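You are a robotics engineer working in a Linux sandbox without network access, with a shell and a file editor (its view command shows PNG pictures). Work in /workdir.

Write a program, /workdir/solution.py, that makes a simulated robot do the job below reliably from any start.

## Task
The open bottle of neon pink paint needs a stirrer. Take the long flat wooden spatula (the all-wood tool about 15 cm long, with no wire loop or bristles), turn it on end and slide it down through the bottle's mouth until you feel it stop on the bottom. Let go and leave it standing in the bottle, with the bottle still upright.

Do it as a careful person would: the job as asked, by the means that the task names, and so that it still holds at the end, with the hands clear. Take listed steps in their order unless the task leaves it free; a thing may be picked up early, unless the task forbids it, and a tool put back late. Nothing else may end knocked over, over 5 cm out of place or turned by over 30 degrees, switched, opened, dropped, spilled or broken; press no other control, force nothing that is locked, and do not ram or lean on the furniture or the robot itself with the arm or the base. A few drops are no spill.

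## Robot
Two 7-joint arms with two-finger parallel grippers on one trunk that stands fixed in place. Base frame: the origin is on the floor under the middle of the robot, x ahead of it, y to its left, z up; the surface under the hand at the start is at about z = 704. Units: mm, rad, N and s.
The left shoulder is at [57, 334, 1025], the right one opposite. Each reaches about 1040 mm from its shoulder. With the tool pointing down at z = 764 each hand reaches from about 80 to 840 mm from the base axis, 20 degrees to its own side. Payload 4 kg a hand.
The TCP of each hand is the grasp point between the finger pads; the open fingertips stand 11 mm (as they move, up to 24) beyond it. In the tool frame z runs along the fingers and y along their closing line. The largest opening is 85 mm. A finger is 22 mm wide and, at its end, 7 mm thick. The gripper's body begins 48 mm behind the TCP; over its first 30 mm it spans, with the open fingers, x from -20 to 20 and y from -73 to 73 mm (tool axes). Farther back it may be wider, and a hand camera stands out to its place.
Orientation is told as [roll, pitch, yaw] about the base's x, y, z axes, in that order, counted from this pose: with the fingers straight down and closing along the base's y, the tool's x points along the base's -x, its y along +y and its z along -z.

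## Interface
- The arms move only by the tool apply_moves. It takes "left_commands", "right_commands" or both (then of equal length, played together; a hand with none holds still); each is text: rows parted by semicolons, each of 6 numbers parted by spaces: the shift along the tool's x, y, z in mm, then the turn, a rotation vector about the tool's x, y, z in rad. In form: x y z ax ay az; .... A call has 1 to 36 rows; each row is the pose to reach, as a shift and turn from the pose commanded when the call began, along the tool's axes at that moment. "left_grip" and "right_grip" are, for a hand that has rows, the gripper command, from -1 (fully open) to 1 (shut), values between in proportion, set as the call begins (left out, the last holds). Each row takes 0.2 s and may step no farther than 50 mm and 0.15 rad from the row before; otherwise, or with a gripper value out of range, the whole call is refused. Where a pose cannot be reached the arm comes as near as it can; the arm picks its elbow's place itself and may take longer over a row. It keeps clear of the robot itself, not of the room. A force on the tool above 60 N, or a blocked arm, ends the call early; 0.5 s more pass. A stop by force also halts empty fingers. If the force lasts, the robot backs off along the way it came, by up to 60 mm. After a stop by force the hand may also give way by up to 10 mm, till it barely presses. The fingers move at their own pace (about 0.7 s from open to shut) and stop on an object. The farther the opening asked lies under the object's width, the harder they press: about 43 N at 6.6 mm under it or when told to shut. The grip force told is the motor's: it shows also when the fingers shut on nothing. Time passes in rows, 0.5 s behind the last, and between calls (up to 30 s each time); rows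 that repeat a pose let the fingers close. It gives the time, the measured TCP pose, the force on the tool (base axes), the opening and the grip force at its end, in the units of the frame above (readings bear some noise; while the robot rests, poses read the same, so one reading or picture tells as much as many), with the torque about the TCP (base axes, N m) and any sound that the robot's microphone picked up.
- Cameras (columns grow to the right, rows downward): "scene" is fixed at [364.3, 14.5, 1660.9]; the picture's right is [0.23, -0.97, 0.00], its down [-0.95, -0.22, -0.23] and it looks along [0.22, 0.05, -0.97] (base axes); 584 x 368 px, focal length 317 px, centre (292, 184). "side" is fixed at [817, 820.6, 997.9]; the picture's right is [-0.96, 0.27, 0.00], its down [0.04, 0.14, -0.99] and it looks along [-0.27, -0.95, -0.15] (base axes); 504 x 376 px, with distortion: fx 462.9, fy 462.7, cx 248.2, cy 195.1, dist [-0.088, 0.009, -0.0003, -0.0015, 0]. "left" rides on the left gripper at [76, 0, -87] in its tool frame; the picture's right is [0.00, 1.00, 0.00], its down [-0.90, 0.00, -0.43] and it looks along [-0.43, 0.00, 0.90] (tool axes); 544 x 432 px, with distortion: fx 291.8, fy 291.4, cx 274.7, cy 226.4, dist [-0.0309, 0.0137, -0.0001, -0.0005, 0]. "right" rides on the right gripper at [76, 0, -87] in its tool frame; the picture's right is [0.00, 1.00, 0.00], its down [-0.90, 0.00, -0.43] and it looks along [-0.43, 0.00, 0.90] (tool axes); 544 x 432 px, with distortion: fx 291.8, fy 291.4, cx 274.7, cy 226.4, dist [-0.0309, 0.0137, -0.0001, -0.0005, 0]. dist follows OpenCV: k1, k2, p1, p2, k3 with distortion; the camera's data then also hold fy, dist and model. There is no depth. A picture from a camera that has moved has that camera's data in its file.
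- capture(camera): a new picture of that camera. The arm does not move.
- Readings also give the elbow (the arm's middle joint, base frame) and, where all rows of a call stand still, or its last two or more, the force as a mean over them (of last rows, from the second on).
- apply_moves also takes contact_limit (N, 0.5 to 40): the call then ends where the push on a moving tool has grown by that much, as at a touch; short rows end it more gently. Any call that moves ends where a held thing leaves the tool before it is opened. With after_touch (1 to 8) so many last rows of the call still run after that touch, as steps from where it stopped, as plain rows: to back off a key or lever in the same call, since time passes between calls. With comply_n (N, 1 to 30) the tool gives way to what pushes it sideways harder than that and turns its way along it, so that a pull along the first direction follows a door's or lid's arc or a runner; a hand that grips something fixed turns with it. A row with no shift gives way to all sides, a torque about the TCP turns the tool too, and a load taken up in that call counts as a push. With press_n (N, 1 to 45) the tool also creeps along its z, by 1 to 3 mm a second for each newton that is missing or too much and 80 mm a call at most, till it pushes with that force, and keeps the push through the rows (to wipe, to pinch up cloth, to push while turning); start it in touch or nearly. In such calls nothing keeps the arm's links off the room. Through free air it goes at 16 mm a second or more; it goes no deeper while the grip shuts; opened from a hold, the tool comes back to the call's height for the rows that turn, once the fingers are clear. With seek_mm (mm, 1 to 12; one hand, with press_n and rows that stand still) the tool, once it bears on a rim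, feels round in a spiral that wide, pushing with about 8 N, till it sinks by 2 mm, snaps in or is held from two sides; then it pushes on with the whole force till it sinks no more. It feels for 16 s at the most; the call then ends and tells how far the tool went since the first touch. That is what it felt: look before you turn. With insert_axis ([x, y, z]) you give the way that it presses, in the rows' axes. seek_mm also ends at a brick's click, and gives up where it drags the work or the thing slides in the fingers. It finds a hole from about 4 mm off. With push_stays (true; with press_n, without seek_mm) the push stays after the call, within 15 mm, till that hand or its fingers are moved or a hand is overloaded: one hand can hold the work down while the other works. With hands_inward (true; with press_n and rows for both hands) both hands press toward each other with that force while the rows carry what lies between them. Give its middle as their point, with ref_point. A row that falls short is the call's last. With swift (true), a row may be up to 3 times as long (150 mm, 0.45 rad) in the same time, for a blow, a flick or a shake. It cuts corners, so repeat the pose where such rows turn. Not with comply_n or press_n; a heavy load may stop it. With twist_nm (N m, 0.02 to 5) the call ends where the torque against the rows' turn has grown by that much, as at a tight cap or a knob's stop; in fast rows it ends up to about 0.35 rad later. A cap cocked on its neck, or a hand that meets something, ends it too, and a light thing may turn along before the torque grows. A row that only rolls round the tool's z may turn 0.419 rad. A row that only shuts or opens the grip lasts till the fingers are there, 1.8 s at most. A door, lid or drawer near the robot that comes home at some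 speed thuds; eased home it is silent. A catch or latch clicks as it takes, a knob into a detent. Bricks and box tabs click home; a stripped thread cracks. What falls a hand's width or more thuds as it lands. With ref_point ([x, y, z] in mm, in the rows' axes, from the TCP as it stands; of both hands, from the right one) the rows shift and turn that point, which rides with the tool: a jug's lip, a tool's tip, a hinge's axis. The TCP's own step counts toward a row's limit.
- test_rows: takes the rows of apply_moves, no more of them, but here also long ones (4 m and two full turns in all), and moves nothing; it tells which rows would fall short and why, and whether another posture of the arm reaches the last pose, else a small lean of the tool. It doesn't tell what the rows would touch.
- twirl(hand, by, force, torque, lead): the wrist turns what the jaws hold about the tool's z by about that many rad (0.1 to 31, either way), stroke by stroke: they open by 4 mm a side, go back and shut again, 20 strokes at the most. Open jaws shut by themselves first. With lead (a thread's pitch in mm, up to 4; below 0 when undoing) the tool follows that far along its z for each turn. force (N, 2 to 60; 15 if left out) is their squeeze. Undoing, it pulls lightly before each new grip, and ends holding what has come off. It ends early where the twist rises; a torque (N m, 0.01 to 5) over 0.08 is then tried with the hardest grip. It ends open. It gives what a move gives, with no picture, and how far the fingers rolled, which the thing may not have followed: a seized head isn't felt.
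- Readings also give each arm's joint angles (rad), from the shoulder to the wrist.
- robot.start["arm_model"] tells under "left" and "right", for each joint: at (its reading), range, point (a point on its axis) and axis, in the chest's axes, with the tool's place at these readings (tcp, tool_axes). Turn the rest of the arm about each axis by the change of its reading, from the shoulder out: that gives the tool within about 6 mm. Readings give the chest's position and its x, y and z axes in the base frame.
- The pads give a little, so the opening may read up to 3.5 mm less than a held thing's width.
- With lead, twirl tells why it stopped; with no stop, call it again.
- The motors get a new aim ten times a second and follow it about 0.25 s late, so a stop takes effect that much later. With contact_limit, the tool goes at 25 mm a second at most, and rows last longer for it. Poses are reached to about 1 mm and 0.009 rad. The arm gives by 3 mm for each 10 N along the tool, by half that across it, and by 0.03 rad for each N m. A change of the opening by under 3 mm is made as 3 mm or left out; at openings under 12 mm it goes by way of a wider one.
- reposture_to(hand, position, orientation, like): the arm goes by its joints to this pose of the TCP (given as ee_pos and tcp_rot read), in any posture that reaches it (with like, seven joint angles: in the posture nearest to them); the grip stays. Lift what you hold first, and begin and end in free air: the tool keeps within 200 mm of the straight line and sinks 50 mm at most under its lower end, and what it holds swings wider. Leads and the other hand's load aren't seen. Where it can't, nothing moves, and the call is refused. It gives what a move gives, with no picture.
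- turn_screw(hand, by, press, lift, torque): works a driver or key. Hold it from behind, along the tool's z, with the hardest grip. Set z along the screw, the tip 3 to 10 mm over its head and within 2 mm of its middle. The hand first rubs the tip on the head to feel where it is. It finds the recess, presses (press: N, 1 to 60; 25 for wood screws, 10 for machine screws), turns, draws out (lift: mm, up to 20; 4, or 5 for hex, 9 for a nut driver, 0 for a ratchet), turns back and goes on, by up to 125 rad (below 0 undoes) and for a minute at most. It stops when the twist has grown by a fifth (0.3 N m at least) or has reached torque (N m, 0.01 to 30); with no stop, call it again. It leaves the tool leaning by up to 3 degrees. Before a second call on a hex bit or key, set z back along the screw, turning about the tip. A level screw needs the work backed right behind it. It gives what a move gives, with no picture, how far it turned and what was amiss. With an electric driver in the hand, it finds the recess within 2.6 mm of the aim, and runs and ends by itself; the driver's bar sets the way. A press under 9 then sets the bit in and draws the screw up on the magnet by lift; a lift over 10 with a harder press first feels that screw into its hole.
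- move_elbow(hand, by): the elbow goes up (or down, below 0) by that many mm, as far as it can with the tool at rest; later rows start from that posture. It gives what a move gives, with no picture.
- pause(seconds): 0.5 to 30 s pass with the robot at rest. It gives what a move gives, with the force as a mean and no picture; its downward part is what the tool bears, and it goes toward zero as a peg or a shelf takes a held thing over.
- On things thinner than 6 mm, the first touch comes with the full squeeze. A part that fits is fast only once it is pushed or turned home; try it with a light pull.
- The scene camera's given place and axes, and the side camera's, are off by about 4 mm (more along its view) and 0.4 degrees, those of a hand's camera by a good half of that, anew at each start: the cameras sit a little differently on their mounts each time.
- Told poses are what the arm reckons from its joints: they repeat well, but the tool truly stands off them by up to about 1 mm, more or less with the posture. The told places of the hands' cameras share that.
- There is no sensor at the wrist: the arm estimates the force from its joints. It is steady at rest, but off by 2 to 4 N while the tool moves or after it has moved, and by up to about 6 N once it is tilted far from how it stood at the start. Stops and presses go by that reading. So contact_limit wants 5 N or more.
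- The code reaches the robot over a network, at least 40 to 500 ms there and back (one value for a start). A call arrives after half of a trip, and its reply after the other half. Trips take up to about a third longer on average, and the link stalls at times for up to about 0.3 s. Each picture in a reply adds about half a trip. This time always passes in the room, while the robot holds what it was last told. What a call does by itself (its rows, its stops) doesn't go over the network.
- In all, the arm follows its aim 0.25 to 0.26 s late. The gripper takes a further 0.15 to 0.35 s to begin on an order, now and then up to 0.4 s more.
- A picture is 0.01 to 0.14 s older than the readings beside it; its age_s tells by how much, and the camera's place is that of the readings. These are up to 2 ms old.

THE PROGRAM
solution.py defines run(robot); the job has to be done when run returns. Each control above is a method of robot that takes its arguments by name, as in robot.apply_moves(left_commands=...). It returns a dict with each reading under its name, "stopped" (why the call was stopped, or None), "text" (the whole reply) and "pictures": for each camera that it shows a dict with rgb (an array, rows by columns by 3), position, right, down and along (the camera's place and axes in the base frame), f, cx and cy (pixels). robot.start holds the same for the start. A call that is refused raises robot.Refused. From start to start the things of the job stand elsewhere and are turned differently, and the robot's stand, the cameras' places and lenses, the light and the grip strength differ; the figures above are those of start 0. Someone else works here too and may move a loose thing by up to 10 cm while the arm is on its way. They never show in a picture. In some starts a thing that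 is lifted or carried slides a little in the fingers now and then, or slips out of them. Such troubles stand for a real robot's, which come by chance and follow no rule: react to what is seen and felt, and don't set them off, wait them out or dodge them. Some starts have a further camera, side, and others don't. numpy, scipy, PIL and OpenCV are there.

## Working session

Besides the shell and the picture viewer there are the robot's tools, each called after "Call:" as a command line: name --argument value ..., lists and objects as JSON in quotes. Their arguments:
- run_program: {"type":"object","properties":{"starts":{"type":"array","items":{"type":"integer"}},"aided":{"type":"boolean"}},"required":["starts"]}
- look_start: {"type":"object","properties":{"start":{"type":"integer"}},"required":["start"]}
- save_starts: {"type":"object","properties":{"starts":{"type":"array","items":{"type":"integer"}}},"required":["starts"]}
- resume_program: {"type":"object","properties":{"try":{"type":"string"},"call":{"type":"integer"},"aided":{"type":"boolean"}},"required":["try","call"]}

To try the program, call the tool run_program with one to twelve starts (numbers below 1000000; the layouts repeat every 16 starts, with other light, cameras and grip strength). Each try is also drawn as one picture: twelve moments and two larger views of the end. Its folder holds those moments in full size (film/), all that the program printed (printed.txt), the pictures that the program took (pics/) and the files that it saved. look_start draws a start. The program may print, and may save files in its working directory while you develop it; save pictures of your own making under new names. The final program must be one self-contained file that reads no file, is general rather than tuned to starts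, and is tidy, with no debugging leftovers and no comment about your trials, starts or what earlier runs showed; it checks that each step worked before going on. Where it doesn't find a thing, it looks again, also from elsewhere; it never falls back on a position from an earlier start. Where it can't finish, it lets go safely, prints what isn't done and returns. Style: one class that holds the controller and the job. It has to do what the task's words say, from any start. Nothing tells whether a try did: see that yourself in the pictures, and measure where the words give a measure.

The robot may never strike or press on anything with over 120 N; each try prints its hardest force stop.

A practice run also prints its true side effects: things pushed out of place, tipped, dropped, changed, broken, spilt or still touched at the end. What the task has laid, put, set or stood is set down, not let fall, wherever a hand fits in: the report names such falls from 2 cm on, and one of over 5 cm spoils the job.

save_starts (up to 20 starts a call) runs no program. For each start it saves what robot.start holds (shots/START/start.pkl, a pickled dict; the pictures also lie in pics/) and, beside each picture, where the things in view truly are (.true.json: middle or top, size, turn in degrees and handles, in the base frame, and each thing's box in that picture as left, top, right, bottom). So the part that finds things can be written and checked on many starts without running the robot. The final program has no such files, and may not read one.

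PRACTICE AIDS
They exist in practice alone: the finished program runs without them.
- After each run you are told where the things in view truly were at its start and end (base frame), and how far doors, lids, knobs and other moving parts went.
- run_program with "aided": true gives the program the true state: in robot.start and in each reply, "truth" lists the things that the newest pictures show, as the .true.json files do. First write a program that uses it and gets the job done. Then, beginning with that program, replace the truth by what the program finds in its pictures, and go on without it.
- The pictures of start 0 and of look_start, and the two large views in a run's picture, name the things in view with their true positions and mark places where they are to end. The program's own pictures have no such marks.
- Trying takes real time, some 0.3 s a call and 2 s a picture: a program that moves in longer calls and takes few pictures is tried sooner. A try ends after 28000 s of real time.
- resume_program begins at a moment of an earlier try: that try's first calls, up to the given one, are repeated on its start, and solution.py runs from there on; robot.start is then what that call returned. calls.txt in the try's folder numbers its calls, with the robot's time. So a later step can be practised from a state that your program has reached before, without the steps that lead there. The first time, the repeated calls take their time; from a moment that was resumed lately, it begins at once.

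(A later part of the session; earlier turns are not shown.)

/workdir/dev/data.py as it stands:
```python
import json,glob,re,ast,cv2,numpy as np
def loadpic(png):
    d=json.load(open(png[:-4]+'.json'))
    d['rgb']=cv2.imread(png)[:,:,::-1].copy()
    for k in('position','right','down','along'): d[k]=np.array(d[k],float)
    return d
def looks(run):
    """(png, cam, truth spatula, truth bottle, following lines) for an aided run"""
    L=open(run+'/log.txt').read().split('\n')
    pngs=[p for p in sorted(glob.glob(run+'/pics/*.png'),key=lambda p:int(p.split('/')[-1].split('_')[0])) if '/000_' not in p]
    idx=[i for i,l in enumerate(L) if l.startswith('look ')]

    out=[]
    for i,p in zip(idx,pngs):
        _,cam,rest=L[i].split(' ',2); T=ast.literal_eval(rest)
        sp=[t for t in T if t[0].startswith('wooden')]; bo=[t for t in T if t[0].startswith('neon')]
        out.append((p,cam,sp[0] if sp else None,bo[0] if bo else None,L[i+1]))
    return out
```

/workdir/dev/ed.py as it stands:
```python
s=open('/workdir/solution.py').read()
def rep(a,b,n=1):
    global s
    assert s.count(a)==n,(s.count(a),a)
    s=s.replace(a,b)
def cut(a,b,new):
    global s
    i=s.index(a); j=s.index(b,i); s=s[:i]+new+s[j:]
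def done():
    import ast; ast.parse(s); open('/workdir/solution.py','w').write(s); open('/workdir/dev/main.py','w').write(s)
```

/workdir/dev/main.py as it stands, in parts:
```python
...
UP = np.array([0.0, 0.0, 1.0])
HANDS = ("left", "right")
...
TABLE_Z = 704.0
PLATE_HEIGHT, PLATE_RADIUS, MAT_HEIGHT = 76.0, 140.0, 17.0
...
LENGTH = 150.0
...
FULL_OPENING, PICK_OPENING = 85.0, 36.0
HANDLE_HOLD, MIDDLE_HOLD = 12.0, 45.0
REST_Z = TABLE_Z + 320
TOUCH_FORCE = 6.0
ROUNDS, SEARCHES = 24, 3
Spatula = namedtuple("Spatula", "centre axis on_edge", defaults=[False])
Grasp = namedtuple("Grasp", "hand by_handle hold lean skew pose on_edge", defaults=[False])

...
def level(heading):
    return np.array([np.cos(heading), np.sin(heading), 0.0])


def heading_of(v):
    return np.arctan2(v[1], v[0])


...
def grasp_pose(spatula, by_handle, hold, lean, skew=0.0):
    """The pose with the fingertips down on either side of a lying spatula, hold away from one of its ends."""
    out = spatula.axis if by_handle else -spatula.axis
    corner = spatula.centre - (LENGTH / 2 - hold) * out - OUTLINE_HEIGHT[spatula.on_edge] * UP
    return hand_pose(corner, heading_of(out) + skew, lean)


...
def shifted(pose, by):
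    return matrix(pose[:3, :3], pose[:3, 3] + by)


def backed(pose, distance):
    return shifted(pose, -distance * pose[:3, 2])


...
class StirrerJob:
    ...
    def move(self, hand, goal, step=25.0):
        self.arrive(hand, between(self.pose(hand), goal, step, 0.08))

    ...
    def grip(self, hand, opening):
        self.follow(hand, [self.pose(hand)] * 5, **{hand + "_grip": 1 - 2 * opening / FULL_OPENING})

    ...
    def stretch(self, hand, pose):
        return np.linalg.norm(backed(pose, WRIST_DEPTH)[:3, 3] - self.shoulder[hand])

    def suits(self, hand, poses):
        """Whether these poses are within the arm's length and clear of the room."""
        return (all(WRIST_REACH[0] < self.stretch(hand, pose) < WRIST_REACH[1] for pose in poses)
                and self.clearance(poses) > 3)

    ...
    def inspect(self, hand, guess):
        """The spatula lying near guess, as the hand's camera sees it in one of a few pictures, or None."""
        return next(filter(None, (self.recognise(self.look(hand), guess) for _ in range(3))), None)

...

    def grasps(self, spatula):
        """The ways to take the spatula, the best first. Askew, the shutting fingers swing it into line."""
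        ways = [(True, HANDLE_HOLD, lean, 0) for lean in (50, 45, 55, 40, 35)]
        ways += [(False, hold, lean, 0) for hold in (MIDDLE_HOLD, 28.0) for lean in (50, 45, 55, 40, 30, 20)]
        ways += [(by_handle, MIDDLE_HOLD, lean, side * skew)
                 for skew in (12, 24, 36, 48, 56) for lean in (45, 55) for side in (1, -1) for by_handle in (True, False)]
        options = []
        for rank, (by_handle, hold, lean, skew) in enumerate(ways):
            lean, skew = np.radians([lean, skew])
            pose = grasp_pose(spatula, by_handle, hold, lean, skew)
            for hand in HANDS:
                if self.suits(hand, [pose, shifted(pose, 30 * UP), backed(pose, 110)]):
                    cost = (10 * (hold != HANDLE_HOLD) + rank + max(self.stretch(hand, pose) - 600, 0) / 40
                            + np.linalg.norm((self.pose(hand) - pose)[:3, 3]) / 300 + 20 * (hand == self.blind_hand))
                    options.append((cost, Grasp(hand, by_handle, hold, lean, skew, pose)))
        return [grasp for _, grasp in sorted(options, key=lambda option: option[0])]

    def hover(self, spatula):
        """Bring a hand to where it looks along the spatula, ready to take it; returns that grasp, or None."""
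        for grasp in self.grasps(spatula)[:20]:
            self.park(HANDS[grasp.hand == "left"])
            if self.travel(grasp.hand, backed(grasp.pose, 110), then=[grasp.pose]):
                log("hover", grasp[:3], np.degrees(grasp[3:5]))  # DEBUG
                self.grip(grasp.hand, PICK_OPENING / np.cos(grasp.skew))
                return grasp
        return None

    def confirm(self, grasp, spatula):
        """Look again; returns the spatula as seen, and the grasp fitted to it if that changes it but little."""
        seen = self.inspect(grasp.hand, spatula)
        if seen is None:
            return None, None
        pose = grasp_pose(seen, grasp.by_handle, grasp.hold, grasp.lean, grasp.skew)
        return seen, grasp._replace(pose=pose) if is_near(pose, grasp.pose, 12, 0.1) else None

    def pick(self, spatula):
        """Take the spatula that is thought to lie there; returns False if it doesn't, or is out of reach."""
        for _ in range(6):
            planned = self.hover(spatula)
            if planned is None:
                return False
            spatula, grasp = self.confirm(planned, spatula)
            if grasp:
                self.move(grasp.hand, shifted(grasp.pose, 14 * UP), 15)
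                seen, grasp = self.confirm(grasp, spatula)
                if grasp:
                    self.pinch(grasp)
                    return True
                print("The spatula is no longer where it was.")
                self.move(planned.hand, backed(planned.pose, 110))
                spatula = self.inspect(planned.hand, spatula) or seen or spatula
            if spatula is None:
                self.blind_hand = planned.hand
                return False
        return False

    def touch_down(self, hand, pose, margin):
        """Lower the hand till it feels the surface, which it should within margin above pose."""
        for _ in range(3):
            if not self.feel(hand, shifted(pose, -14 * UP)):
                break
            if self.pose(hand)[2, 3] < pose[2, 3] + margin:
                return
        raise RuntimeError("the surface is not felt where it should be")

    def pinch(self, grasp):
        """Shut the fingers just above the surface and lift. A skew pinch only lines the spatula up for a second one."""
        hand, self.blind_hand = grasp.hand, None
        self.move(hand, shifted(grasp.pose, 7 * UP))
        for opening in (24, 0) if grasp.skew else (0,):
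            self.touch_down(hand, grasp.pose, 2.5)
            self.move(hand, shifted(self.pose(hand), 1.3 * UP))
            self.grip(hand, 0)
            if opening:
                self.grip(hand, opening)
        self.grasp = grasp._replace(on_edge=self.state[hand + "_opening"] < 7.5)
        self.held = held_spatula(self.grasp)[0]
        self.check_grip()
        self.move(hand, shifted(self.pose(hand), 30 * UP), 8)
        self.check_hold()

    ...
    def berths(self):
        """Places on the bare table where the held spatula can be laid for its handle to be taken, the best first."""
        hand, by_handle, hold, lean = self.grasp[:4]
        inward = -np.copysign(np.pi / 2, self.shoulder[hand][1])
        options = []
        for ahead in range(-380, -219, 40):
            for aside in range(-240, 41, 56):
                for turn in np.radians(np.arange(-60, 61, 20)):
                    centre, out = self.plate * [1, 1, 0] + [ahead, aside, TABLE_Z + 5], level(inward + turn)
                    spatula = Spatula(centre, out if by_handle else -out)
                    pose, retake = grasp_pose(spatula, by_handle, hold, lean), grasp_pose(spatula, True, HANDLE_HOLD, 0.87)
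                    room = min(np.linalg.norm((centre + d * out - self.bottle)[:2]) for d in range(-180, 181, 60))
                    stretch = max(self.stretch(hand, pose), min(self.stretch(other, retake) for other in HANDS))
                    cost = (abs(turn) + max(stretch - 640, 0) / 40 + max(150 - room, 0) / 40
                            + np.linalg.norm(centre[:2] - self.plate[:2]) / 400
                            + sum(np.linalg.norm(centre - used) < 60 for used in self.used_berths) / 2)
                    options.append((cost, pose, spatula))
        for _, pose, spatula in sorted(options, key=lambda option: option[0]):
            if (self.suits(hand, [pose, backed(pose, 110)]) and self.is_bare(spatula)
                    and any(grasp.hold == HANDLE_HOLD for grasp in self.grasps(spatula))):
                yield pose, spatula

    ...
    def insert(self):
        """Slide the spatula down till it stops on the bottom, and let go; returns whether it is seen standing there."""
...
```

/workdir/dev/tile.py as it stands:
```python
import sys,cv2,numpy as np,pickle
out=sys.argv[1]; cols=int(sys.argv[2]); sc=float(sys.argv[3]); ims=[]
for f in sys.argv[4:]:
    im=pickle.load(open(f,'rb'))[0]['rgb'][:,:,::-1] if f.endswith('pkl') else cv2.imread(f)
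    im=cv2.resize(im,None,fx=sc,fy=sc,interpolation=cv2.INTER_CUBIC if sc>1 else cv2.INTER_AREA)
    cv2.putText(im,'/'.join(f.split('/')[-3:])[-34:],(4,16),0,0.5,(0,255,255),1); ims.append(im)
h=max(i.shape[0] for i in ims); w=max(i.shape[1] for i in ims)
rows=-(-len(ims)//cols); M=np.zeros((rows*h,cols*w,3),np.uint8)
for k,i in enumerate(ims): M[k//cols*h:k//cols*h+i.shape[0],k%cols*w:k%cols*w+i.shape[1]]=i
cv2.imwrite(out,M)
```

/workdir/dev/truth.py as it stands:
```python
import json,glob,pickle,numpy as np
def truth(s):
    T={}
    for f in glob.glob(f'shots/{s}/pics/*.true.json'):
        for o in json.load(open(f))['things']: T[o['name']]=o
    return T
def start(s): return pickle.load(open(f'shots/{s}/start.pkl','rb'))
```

View /workdir/runs/013_start26/film.png

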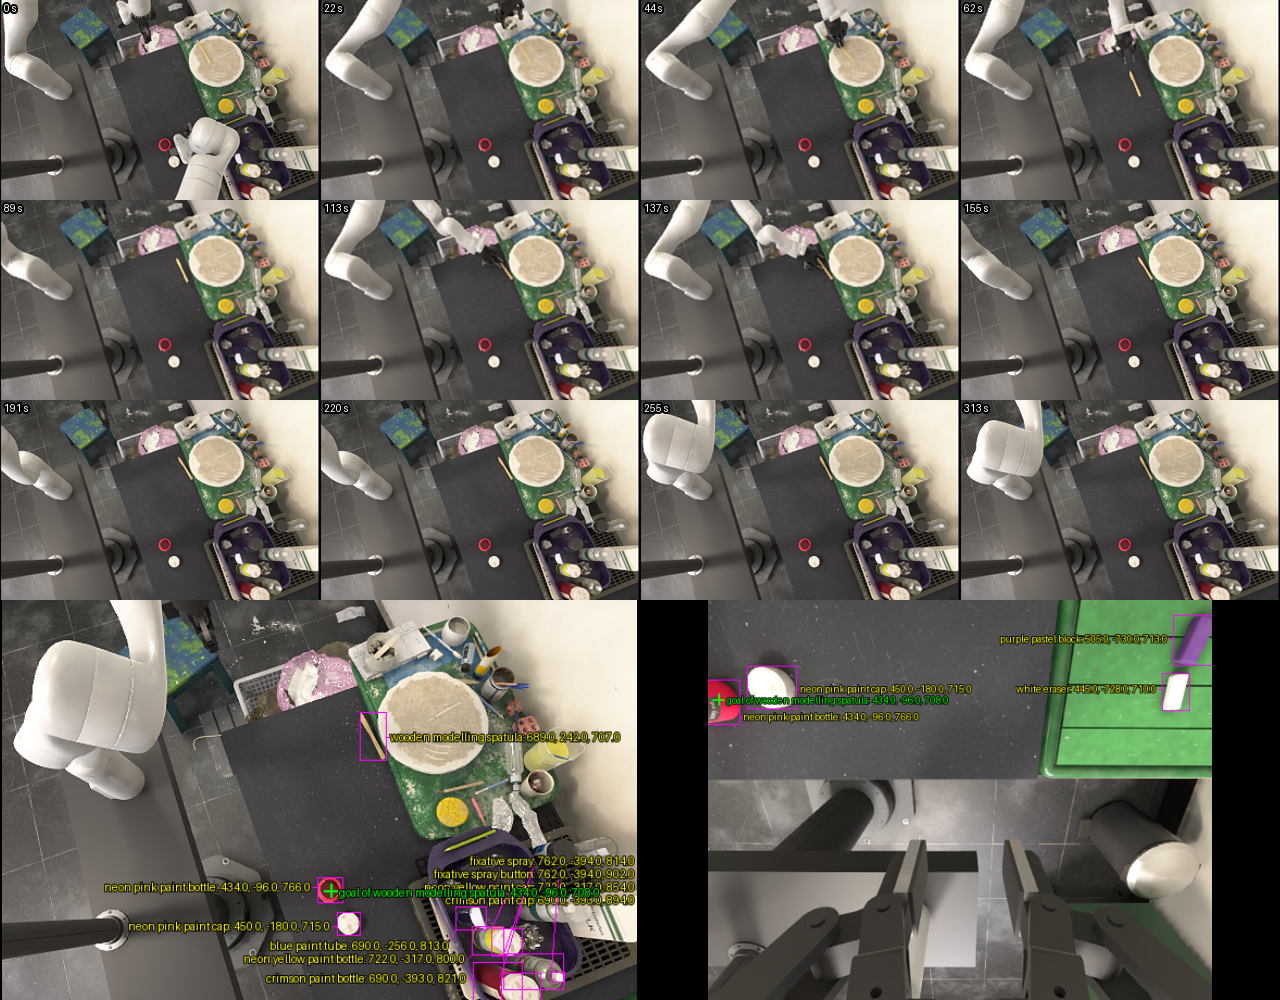

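```bash
cd /workdir && P=runs/013_start26/pics; python dev/tile.py dev/t.png 3 0.85 $P/060_left.png $P/062_left.png $P/149_left.png $P/166_left.png $P/174_left.png $P/000_side.png; grep "^plate" runs/013_start26/log.txt | head -1; grep -n "^   t 10[0-9]\|^   t 11[0-4]" runs/013_start26/log.txt | cut -c1-130; sed -n '58,80p' runs/013_start26/calls.txt | tr '\n' ';'
```

```text
plate [820. 195. 780.]
99:   t 100.4 left corner [664.7 266.9 711.1] F [-1.7, -1.1, 0.4] open 53.8 0.1 q [-0.9  1.4 -1.   1.9  0.  -0.2  1.5]  
100:   t 104.2 left corner [664.5 267.  701.7] F [-1.1, -1.1, 1.1] open 53.8 0.4 q [-0.9  1.5 -1.   1.9  0.  -0.2  1.5] stopped in
101:   t 105.2 left corner [664.2 266.5 702.7] F [-0.8, -1.7, 0.1] open 53.8 0.1 q [-0.9  1.5 -1.   1.9  0.  -0.2  1.5]  
102:   t 107.3 left corner [663.3 265.9 709.5] F [-2.3, -0.7, 0.6] open 0.0 24.4 q [-0.9  1.4 -1.   1.9  0.  -0.2  1.5] stopped in
103:   t 109.5 left corner [663.1 265.5 709.1] F [-2.1, -1.5, 2.4] open 24.2 0.0 q [-0.9  1.4 -1.   1.9  0.  -0.2  1.5]  
104:   t 111.4 left corner [663.8 266.5 709.1] F [-2.1, -1.0, 1.8] open 24.2 0.0 q [-0.9  1.4 -1.   1.9  0.  -0.2  1.5] stopped in
105:   t 113.2 left corner [663.4 266.8 709. ] F [-2.2, -1.0, 1.0] open 24.2 0.1 q [-0.9  1.4 -1.   1.9  0.  -0.2  1.5] stopped in
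106:   t 114.8 left corner [663.3 267.2 709. ] F [-2.7, -1.0, 0.3] open 24.2 0.1 q [-0.9  1.4 -1.   1.9  0.  -0.2  1.5] stopped in
58 120.1 s capture;59 121.5 s test_rows;60 125.5 s apply_moves;61 127.8 s apply_moves;62 128.1 s capture;63 131.3 s apply_moves;64 131.6 s capture;65 133.3 s apply_moves;66 136.9 s apply_moves;67 137.8 s apply_moves;68 140.6 s apply_moves;69 143.2 s apply_moves;70 144.4 s apply_moves;71 146.2 s apply_moves;72 148.0 s apply_moves;73 148.4 s test_rows;74 153.1 s apply_moves;75 153.4 s capture;76 155.0 s capture;77 156.8 s test_rows;78 160.1 s apply_moves;79 160.3 s capture;80 161.8 s test_rows;
```

View /workdir/dev/t.png

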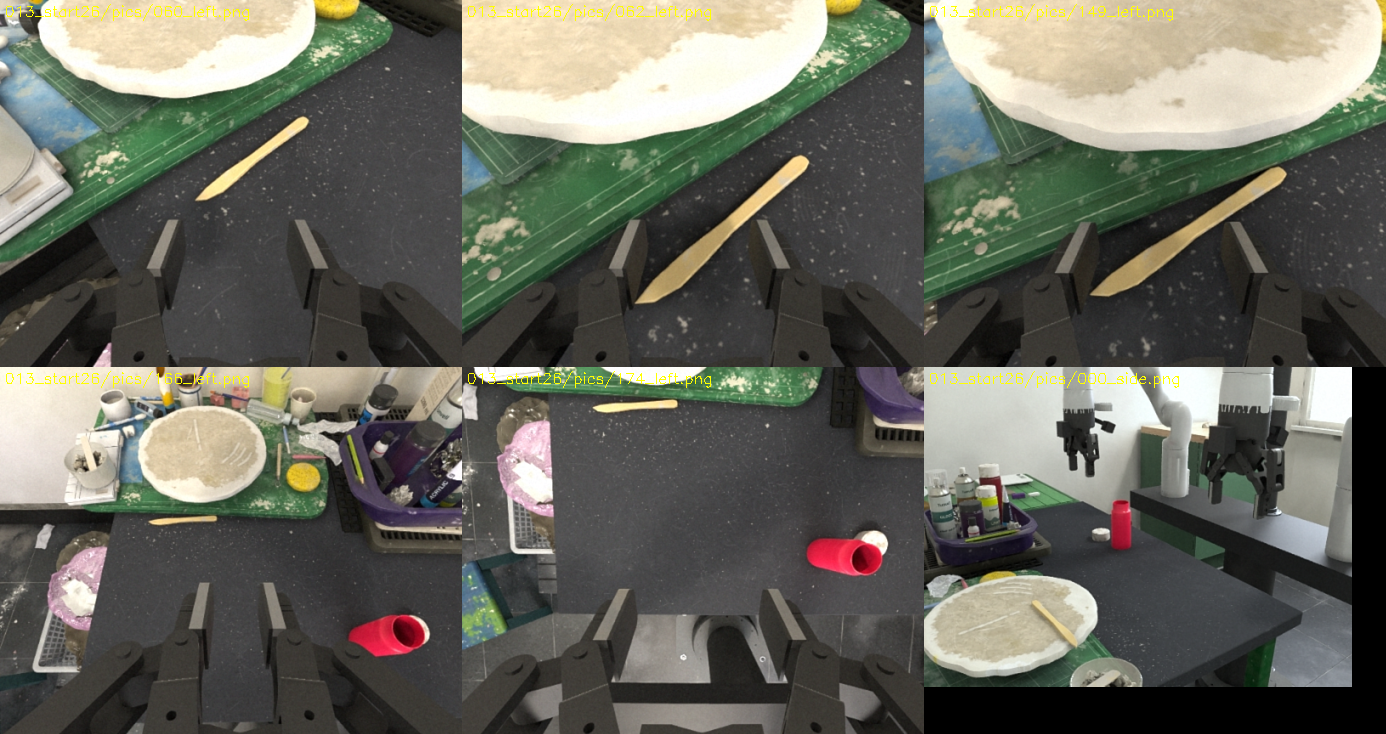

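```bash
cd /workdir && python - <<'E'
import sys; sys.path.insert(0,'/workdir/dev')
from ed import *
rep('''"hand by_handle hold lean skew pose on_edge", defaults=[False])''','''"hand by_handle hold lean skew drag pose on_edge", defaults=[False])''')
rep('HANDLE_HOLD, MIDDLE_HOLD = 12.0, 45.0\n','HANDLE_HOLD, MIDDLE_HOLD = 12.0, 45.0\nDRAG_LENGTH = 110.0\n')
cut('    def grasps(','    def hover(','''    def is_open(self, points):
        """Whether these points lie well within the bare part of the table, and away from the bottle."""
        offsets = (points - self.plate)[:, :2]
        return (np.all((offsets > [-470, -300]) & (offsets < [-110, 170]))
                and np.linalg.norm((points - self.bottle)[:, :2], axis=1).min() > 50)

    def grasps(self, spatula):
        """The ways to take the spatula, the best first.

        Askew, the shutting fingers swing it into line. Only the turntable has room for a wide swing;
        elsewhere a spatula that is hemmed in has to be dragged into the open first.
        """
        ways = [(True, HANDLE_HOLD, lean, 0, False) for lean in (50, 45, 55, 40, 35)]
        ways += [(False, hold, lean, 0, False) for hold in (MIDDLE_HOLD, 28.0) for lean in (50, 45, 55, 40, 30, 20)]
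        on_plate = spatula.centre[2] > TABLE_Z + PLATE_HEIGHT
        askew = [(MIDDLE_HOLD, lean, skew, False)
                 for skew in ((12, 24, 36, 48, 56) if on_plate else (12,)) for lean in (45, 55)]
        if not on_plate:
            askew += [(hold, 57, skew, True) for hold in (70.0, 45.0, 25.0) for skew in (90, 60, 30)]
        ways += [(by_handle, hold, lean, side * skew, drag)
                 for hold, lean, skew, drag in askew for side in (1, -1) for by_handle in (True, False)]
        line = spatula.centre + np.linspace(-LENGTH / 2, LENGTH / 2, 5)[:, None] * spatula.axis
        options = []
        for rank, (by_handle, hold, lean, skew, drag) in enumerate(ways):
            lean, skew = np.radians([lean, skew])
            pose = grasp_pose(spatula, by_handle, hold, lean, skew)
            poses = [pose, shifted(pose, 30 * UP), backed(pose, 110)]
            if drag:
                pull = -DRAG_LENGTH * level(heading_of(pose[:3, 2]))
                poses[0] = shifted(pose, 14 * UP)
                poses.append(shifted(poses[0], pull))
                if not self.is_open(np.vstack([line + pull / 2, line + pull])):
                    continue
            for hand in HANDS:
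                if self.suits(hand, poses):
                    cost = (10 * (hold != HANDLE_HOLD) + rank + max(self.stretch(hand, pose) - 600, 0) / 40
                            + np.linalg.norm((self.pose(hand) - pose)[:3, 3]) / 300 + 20 * (hand == self.blind_hand))
                    options.append((cost, Grasp(hand, by_handle, hold, lean, skew, drag, pose)))
        return [grasp for _, grasp in sorted(options, key=lambda option: option[0])]

''')
rep('np.degrees(grasp[3:5]))  # DEBUG','np.degrees(grasp[3:5]), "DRAG" * grasp.drag)  # DEBUG')
rep('self.grip(grasp.hand, PICK_OPENING / np.cos(grasp.skew))','self.grip(grasp.hand, 0 if grasp.drag else PICK_OPENING / np.cos(grasp.skew))')
cut('    def pick(','    def touch_down(','''    def pick(self, spatula):
        """Take the spatula that is thought to lie there; returns False if it doesn't, or is out of reach."""
        for _ in range(8):
            planned = self.hover(spatula)
            if planned is None:
                return False
            hand = planned.hand
            spatula, grasp = self.confirm(planned, spatula)
            if grasp:
                self.move(hand, shifted(grasp.pose, 14 * UP), 15)
                seen, grasp = self.confirm(grasp, spatula)
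                if grasp is None:
                    print("The spatula is no longer where it was.")
                elif grasp.drag:
                    self.drag(grasp)
                else:
                    self.pinch(grasp)
                    return True
                self.move(hand, shifted(backed(self.pose(hand), 100), 10 * UP))
                spatula = self.inspect(hand, spatula) or seen
            if spatula is None:
                self.blind_hand = hand
                return False
        return False

''')
rep('''    def pinch(self, grasp):''','''    def drag(self, grasp):
        """Press the shut fingers on the spatula and draw it back."""
        hand = grasp.hand
        self.move(hand, shifted(grasp.pose, 14 * UP))
        self.touch_down(hand, grasp.pose, 13)
        self.move(hand, shifted(self.pose(hand), -1.5 * UP))
        self.move(hand, shifted(self.pose(hand), -DRAG_LENGTH * level(heading_of(grasp.pose[:3, 2]))), 6)
        self.move(hand, shifted(self.pose(hand), 14 * UP), 6)

    def pinch(self, grasp):''')
rep('''                            + np.linalg.norm(centre[:2] - self.plate[:2]) / 400
''','''                            + abs(ahead + 320) / 80 + abs(aside + 70) / 300
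''')
rep('range(-380, -219, 40)','range(-400, -239, 40)')
done()
E
sed -i 's/0,None,.EDGE/0,False,None,'"'"'EDGE/' dev/t12.py; tail -12 runs/013_start26/calls.txt | tr '\n' ';'; sed -n '36,46p' runs/013_start26/calls.txt | tr '\n' ';'
```

```text
152 292.8 s apply_moves;153 294.9 s apply_moves;154 295.1 s capture;155 296.6 s capture;156 298.0 s capture;157 299.4 s test_rows;158 304.2 s apply_moves;159 304.5 s test_rows;160 307.8 s apply_moves;161 308.1 s capture;162 309.3 s test_rows;163 312.6 s apply_moves;36 78.9 s apply_moves;37 79.2 s capture;38 82.0 s apply_moves;39 82.3 s capture;40 83.4 s test_rows;41 88.6 s apply_moves;42 88.8 s test_rows;43 93.0 s apply_moves;44 95.1 s apply_moves;45 95.3 s capture;46 98.3 s apply_moves;
```

Call:
resume_program --try "013_start26" --call 163 --aided true

```text
start 26: the program ran to its end; ended at 467 s after 132 calls; force stops 0; side effects: none; picture: runs/014_start26/film.png
truly, at the start (base frame, mm): wooden modelling spatula middle [783.0, 264.0, 783.0], turned -87.0 degrees; pink paint top [434.0, -96.0, 708.0], turned 27.0 degrees; neon pink paint bottle middle [434.0, -96.0, 766.0], turned 27.0 degrees; neon pink paint cap middle [450.0, -180.0, 715.0], turned -90.0 degrees; blue paint tube middle [690.0, -256.0, 813.0], turned -98.0 degrees; white tissue ball middle [695.0, -192.0, 770.0], turned -90.0 degrees; black pastel box middle [748.0, -163.0, 770.0], turned -78.0 degrees; lime pencil middle [765.0, -110.0, 803.0], turned 0.0 degrees; neon yellow paint cap middle [722.0, -317.0, 854.0], turned -90.0 degrees; dark purple paint cap middle [785.0, -230.0, 845.0], turned -90.0 degrees; glue cap middle [798.0, -168.0, 825.0], turned -90.0 degrees; neon yellow paint bottle middle [722.0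, -317.0, 800.0], turned -90.0 degrees; dark purple paint bottle middle [785.0, -230.0, 794.0], turned -90.0 degrees; crimson paint cap middle [690.0, -393.0, 894.0], turned -90.0 degrees; small glue bottle middle [798.0, -168.0, 782.0], turned -90.0 degrees; dry clay scrap middle [760.0, 424.0, 773.0], turned -155.0 degrees
truly, at the end (base frame, mm): wooden modelling spatula middle [649.0, 245.0, 707.0], turned -87.0 degrees; pink paint top [434.0, -96.0, 708.0], turned 27.0 degrees; neon pink paint bottle middle [434.0, -96.0, 766.0], turned 27.0 degrees; dry clay scrap middle [760.0, 424.0, 773.0], turned -155.0 degrees; dry clay scrap middle [775.0, 405.0, 772.0], turned -115.0 degrees; dry clay scrap middle [768.0, 415.0, 762.0], turned -148.0 degrees; dry clay scrap middle [760.0, 441.0, 777.0], turned 135.0 degrees; dry clay scrap middle [762.0, 436.0, 762.0], turned 163.0 degrees; dry clay scrap middle [789.0, 402.0, 778.0], turned -14.0 degrees; dry clay scrap middle [788.0, 405.0, 762.0], turned -90.0 degrees; turntable plate middle [828.0, 197.0, 772.0], turned to 2.5 degrees (shut 0.0, open 360.0); dry clay scrap middle [766.0, 449.0, 769.0], turned 132.0 degrees; dry clay scrap middle [802.0, 403.0, 771.0], turned -58.0 degrees; dry clay scrap middle [786.0, 433.0, 774.0], turned -61.0 degrees; turntable middle [828.0, 197.0, 743.0], turned -90.0 degrees; clay scrap tub middle [788.0, 430.0, 766.0], turned -90.0 degrees
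truly, parts that move: fixative spray button slides from 0 (shut) to 3 (open) mm: -0 at the start, -0 to -0 on the way, -0 at the end; turntable plate turns from 0 (shut) to 360 (open) degrees: -0 at the start, -0.2 to 2.5 on the way, 2.5 at the end
Trouble: the right arm did not get where it was sent (out of reach)
Trouble: the right arm did not get where it was sent (out of reach)
Trouble: the right arm did not get where it was sent (out of reach)
Trouble: the right arm did not get where it was sent (out of reach)
Trouble: the right arm did not get where it was sent (out of reach)
Trouble: the right arm did not get where it was sent (out of reach)
Trouble: the right arm did not get where it was sent (out of reach)
Trouble: the right arm did not get where it was sent (out of reach)
Trouble: the right arm did not get where it was sent (out of reach)
Trouble: the right arm did not get where it was sent (out of reach)
Trouble: the right arm did not get where it was sent (out of reach)
Trouble: the right arm did not get where it was sent (out of reach)
Trouble: the right arm did not get where it was sent (out of reach)
Trouble: the right arm did not get where it was sent (out of reach)
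Trouble: the right arm did not get where it was sent (out of reach)
Trouble: the right arm did not get where it was sent (out of reach)
Trouble: the right arm did not get where it was sent (out of reach)
Trouble: the right arm did not get where it was sent (out of reach)
Trouble: the right arm did not get where it was sent (out of reach)
Trouble: the right arm did not get where it was sent (out of reach)
Trouble: the right arm did not get where it was sent (out of reach)
Trouble: the right arm did not get where it was sent (out of reach)
Trouble: the right arm did not get where it was sent (out of reach)
Trouble: the right arm did not get where it was sent (out of reach)
Trouble: the right arm did not get where it was sent (out of reach)
Not done: the spatula does not stand in the bottle.
```

```bash
cd /workdir && R=$(ls -d runs/* | tail -1); python dev/show.py $R | cut -c1-3000; grep "^   t " $R/log.txt | sed -n 1,14p | cut -c1-130
```

```text
== runs/014_start26
S:S689,242,707/-87/0 | hover ('right', False, 45.0) [57. 90.] DRAG | R:S689,242,707/-87/0 | -> centre [687. 243.5 709. ] 0.81 | R:S689,242,707/-87/0 | -> centre [687.2 242.1 709. ] 0.75 | t333.2 STOP z710.1 touch | R:S677,241,707/-87/0 | -> centre [676.1 243.1 709. ] 0.6 | hover ('left', False, 70.0) [57. 60.] DRAG | L:S677,241,707/-87/0 | -> centre [678.3 241.2 709. ] 0.88 | L:S677,241,707/-87/0 | -> centre [678.5 233. 709. ] 0.48 | t365.0 STOP z710.7 touch | L:S664,247,707/-87/0 | -> centre [665.4 248.8 709. ] 0.76 | hover ('right', False, 70.0) [57. 90.] DRAG | R:S664,247,707/-87/0 | -> centre [662.6 248. 709. ] 0.79 | R:S664,247,707/-87/0 | -> centre [662.6 246.2 709. ] 0.76 | t396.8 STOP z710.2 touch | R:S655,246,707/-87/0 | -> centre [654.9 247.9 709. ] 0.64 | hover ('right', False, 70.0) [57. 90.] DRAG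 | R:S655,246,707/-87/0 | -> centre [653.9 246.9 709. ] 0.76 | R:S655,246,707/-87/0 | -> centre [653.8 245.6 709. ] 0.77 | t419.7 STOP z710.5 touch | R:S649,245,707/-87/0 | -> centre [648.4 246.6 709. ] 0.63 | test:r the arm would meet the | test:r the arm would meet the | REPOSTURE right | TROUBLE the right arm did not get where it was sent (out of reach) | test:r the arm would meet the | test:r the arm would meet the | REPOSTURE right | TROUBLE the right arm did not get where it was sent (out of reach) | test:r the arm would meet the | test:r the arm would meet the | REPOSTURE right | TROUBLE the right arm did not get where it was sent (out of reach) | test:r the arm would meet the | test:r the arm would meet the | REPOSTURE right | TROUBLE the right arm did not get where it was sent (out of reach) | test:r the arm would meet the | test:r the arm would meet the | REPOSTURE right | TROUBLE the right arm did not get where it was sent (out of reach) | test:r the arm would meet the | test:r the arm would meet the | REPOSTURE right | TROUBLE the right arm did not get where it was sent (out of reach) | test:r the arm would meet the | test:r the arm would meet the | REPOSTURE right | TROUBLE the right arm did not get where it was sent (out of reach) | test:r the arm would meet the | test:r the arm would meet the | REPOSTURE right | TROUBLE the right arm did not get where it was sent (out of reach) | test:r the arm would meet the | test:r the arm would meet the | REPOSTURE right | TROUBLE the right arm did not get where it was sent (out of reach) | test:r the arm would meet the | test:r the arm would meet the | REPOSTURE right | TROUBLE the right arm did not get where it was sent (out of reach) | test:r the arm would meet the | test:r the arm would meet the | REPOSTURE right |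 TROUBLE the right arm did not get where it was sent (out of reach) | test:r the arm would meet the | test:r the arm would meet the | REPOSTURE right | TROUBLE the right arm did not get where it was sent (out of reach) | test:r the arm would meet the | test:r the arm would meet the | REPOSTURE right | TROUBLE the right arm did not get where it was sent (out of reach) | test:r 
   t 321.4 right corner [592.3 269.4 765.9] F [-0.8, -0.2, -0.8] open 36.7 0.0 q [ 1.   1.3 -0.4  1.1  1.8  1.1 -2.1]  
   t 324.1 right corner [592.  268.9 765. ] F [-0.8, 0.0, -1.5] open 0.0 35.2 q [ 1.   1.3 -0.4  1.1  1.8  1.1 -2.1]  
   t 327.4 right corner [684.1 273.2 718.2] F [-1.3, 0.4, -0.5] open 0.0 35.8 q [ 0.9  1.5 -0.5  0.7  1.7  1.  -1.8]  
   t 329.6 right corner [686.9 272.2 717.6] F [-0.6, 0.4, -0.3] open 0.0 35.3 q [ 0.9  1.5 -0.4  0.7  1.7  1.  -1.9]  
   t 333.2 right corner [685.8 272.3 710.1] F [-1.9, 0.2, 1.4] open 0.0 35.0 q [ 0.9  1.5 -0.4  0.7  1.7  1.  -1.9] stopped in row
   t 334.2 right corner [686.  272.5 710. ] F [-2.5, -0.4, 2.5] open 0.0 35.7 q [ 0.9  1.5 -0.4  0.7  1.7  1.  -1.9]  
   t 338.8 right corner [576.2 265.8 708.6] F [-0.9, 0.1, -2.1] open 0.0 35.1 q [ 1.   1.4 -0.4  1.   1.8  1.1 -2.2]  
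   t 340.1 right corner [576.8 265.9 722.3] F [-0.4, 0.3, -1.6] open 0.0 35.3 q [ 1.   1.4 -0.4  1.   1.7  1.1 -2.2]  
   t 341.9 right corner [492.1 260.3 787.4] F [-1.8, 0.4, -1.2] open 0.0 35.5 q [ 1.1  1.2 -0.5  1.2  1.7  1.2 -2.2]  
   t 349.6 right corner [ 370.2 -435.6 1001.8] F [0.0, -0.9, -0.9] open 0.0 35.8 q [-1.3  0.3 -1.1  1.8  0.2  1.2  0. ]  
   t 353.8 left corner [592.6 287.4 764. ] F [-2.3, -0.7, 0.4] open 35.9 0.1 q [-2.8 -1.2 -2.2  2.3 -2.4  1.7  2.6]  
   t 356.2 left corner [592.3 287.3 764.1] F [-2.0, -0.9, 0.6] open 0.0 34.6 q [-2.8 -1.2 -2.2  2.3 -2.4  1.7  2.6]  
   t 359.7 left corner [677.9 245.6 717.8] F [-1.6, -0.2, 0.6] open 0.0 35.2 q [-2.7 -1.3 -2.3  2.  -2.5  1.4  2.4]  
   t 361.8 left corner [678.8 238.8 718.2] F [-1.5, 0.4, 0.1] open 0.0 35.1 q [-2.7 -1.3 -2.3  2.  -2.5  1.4  2.4]  
```

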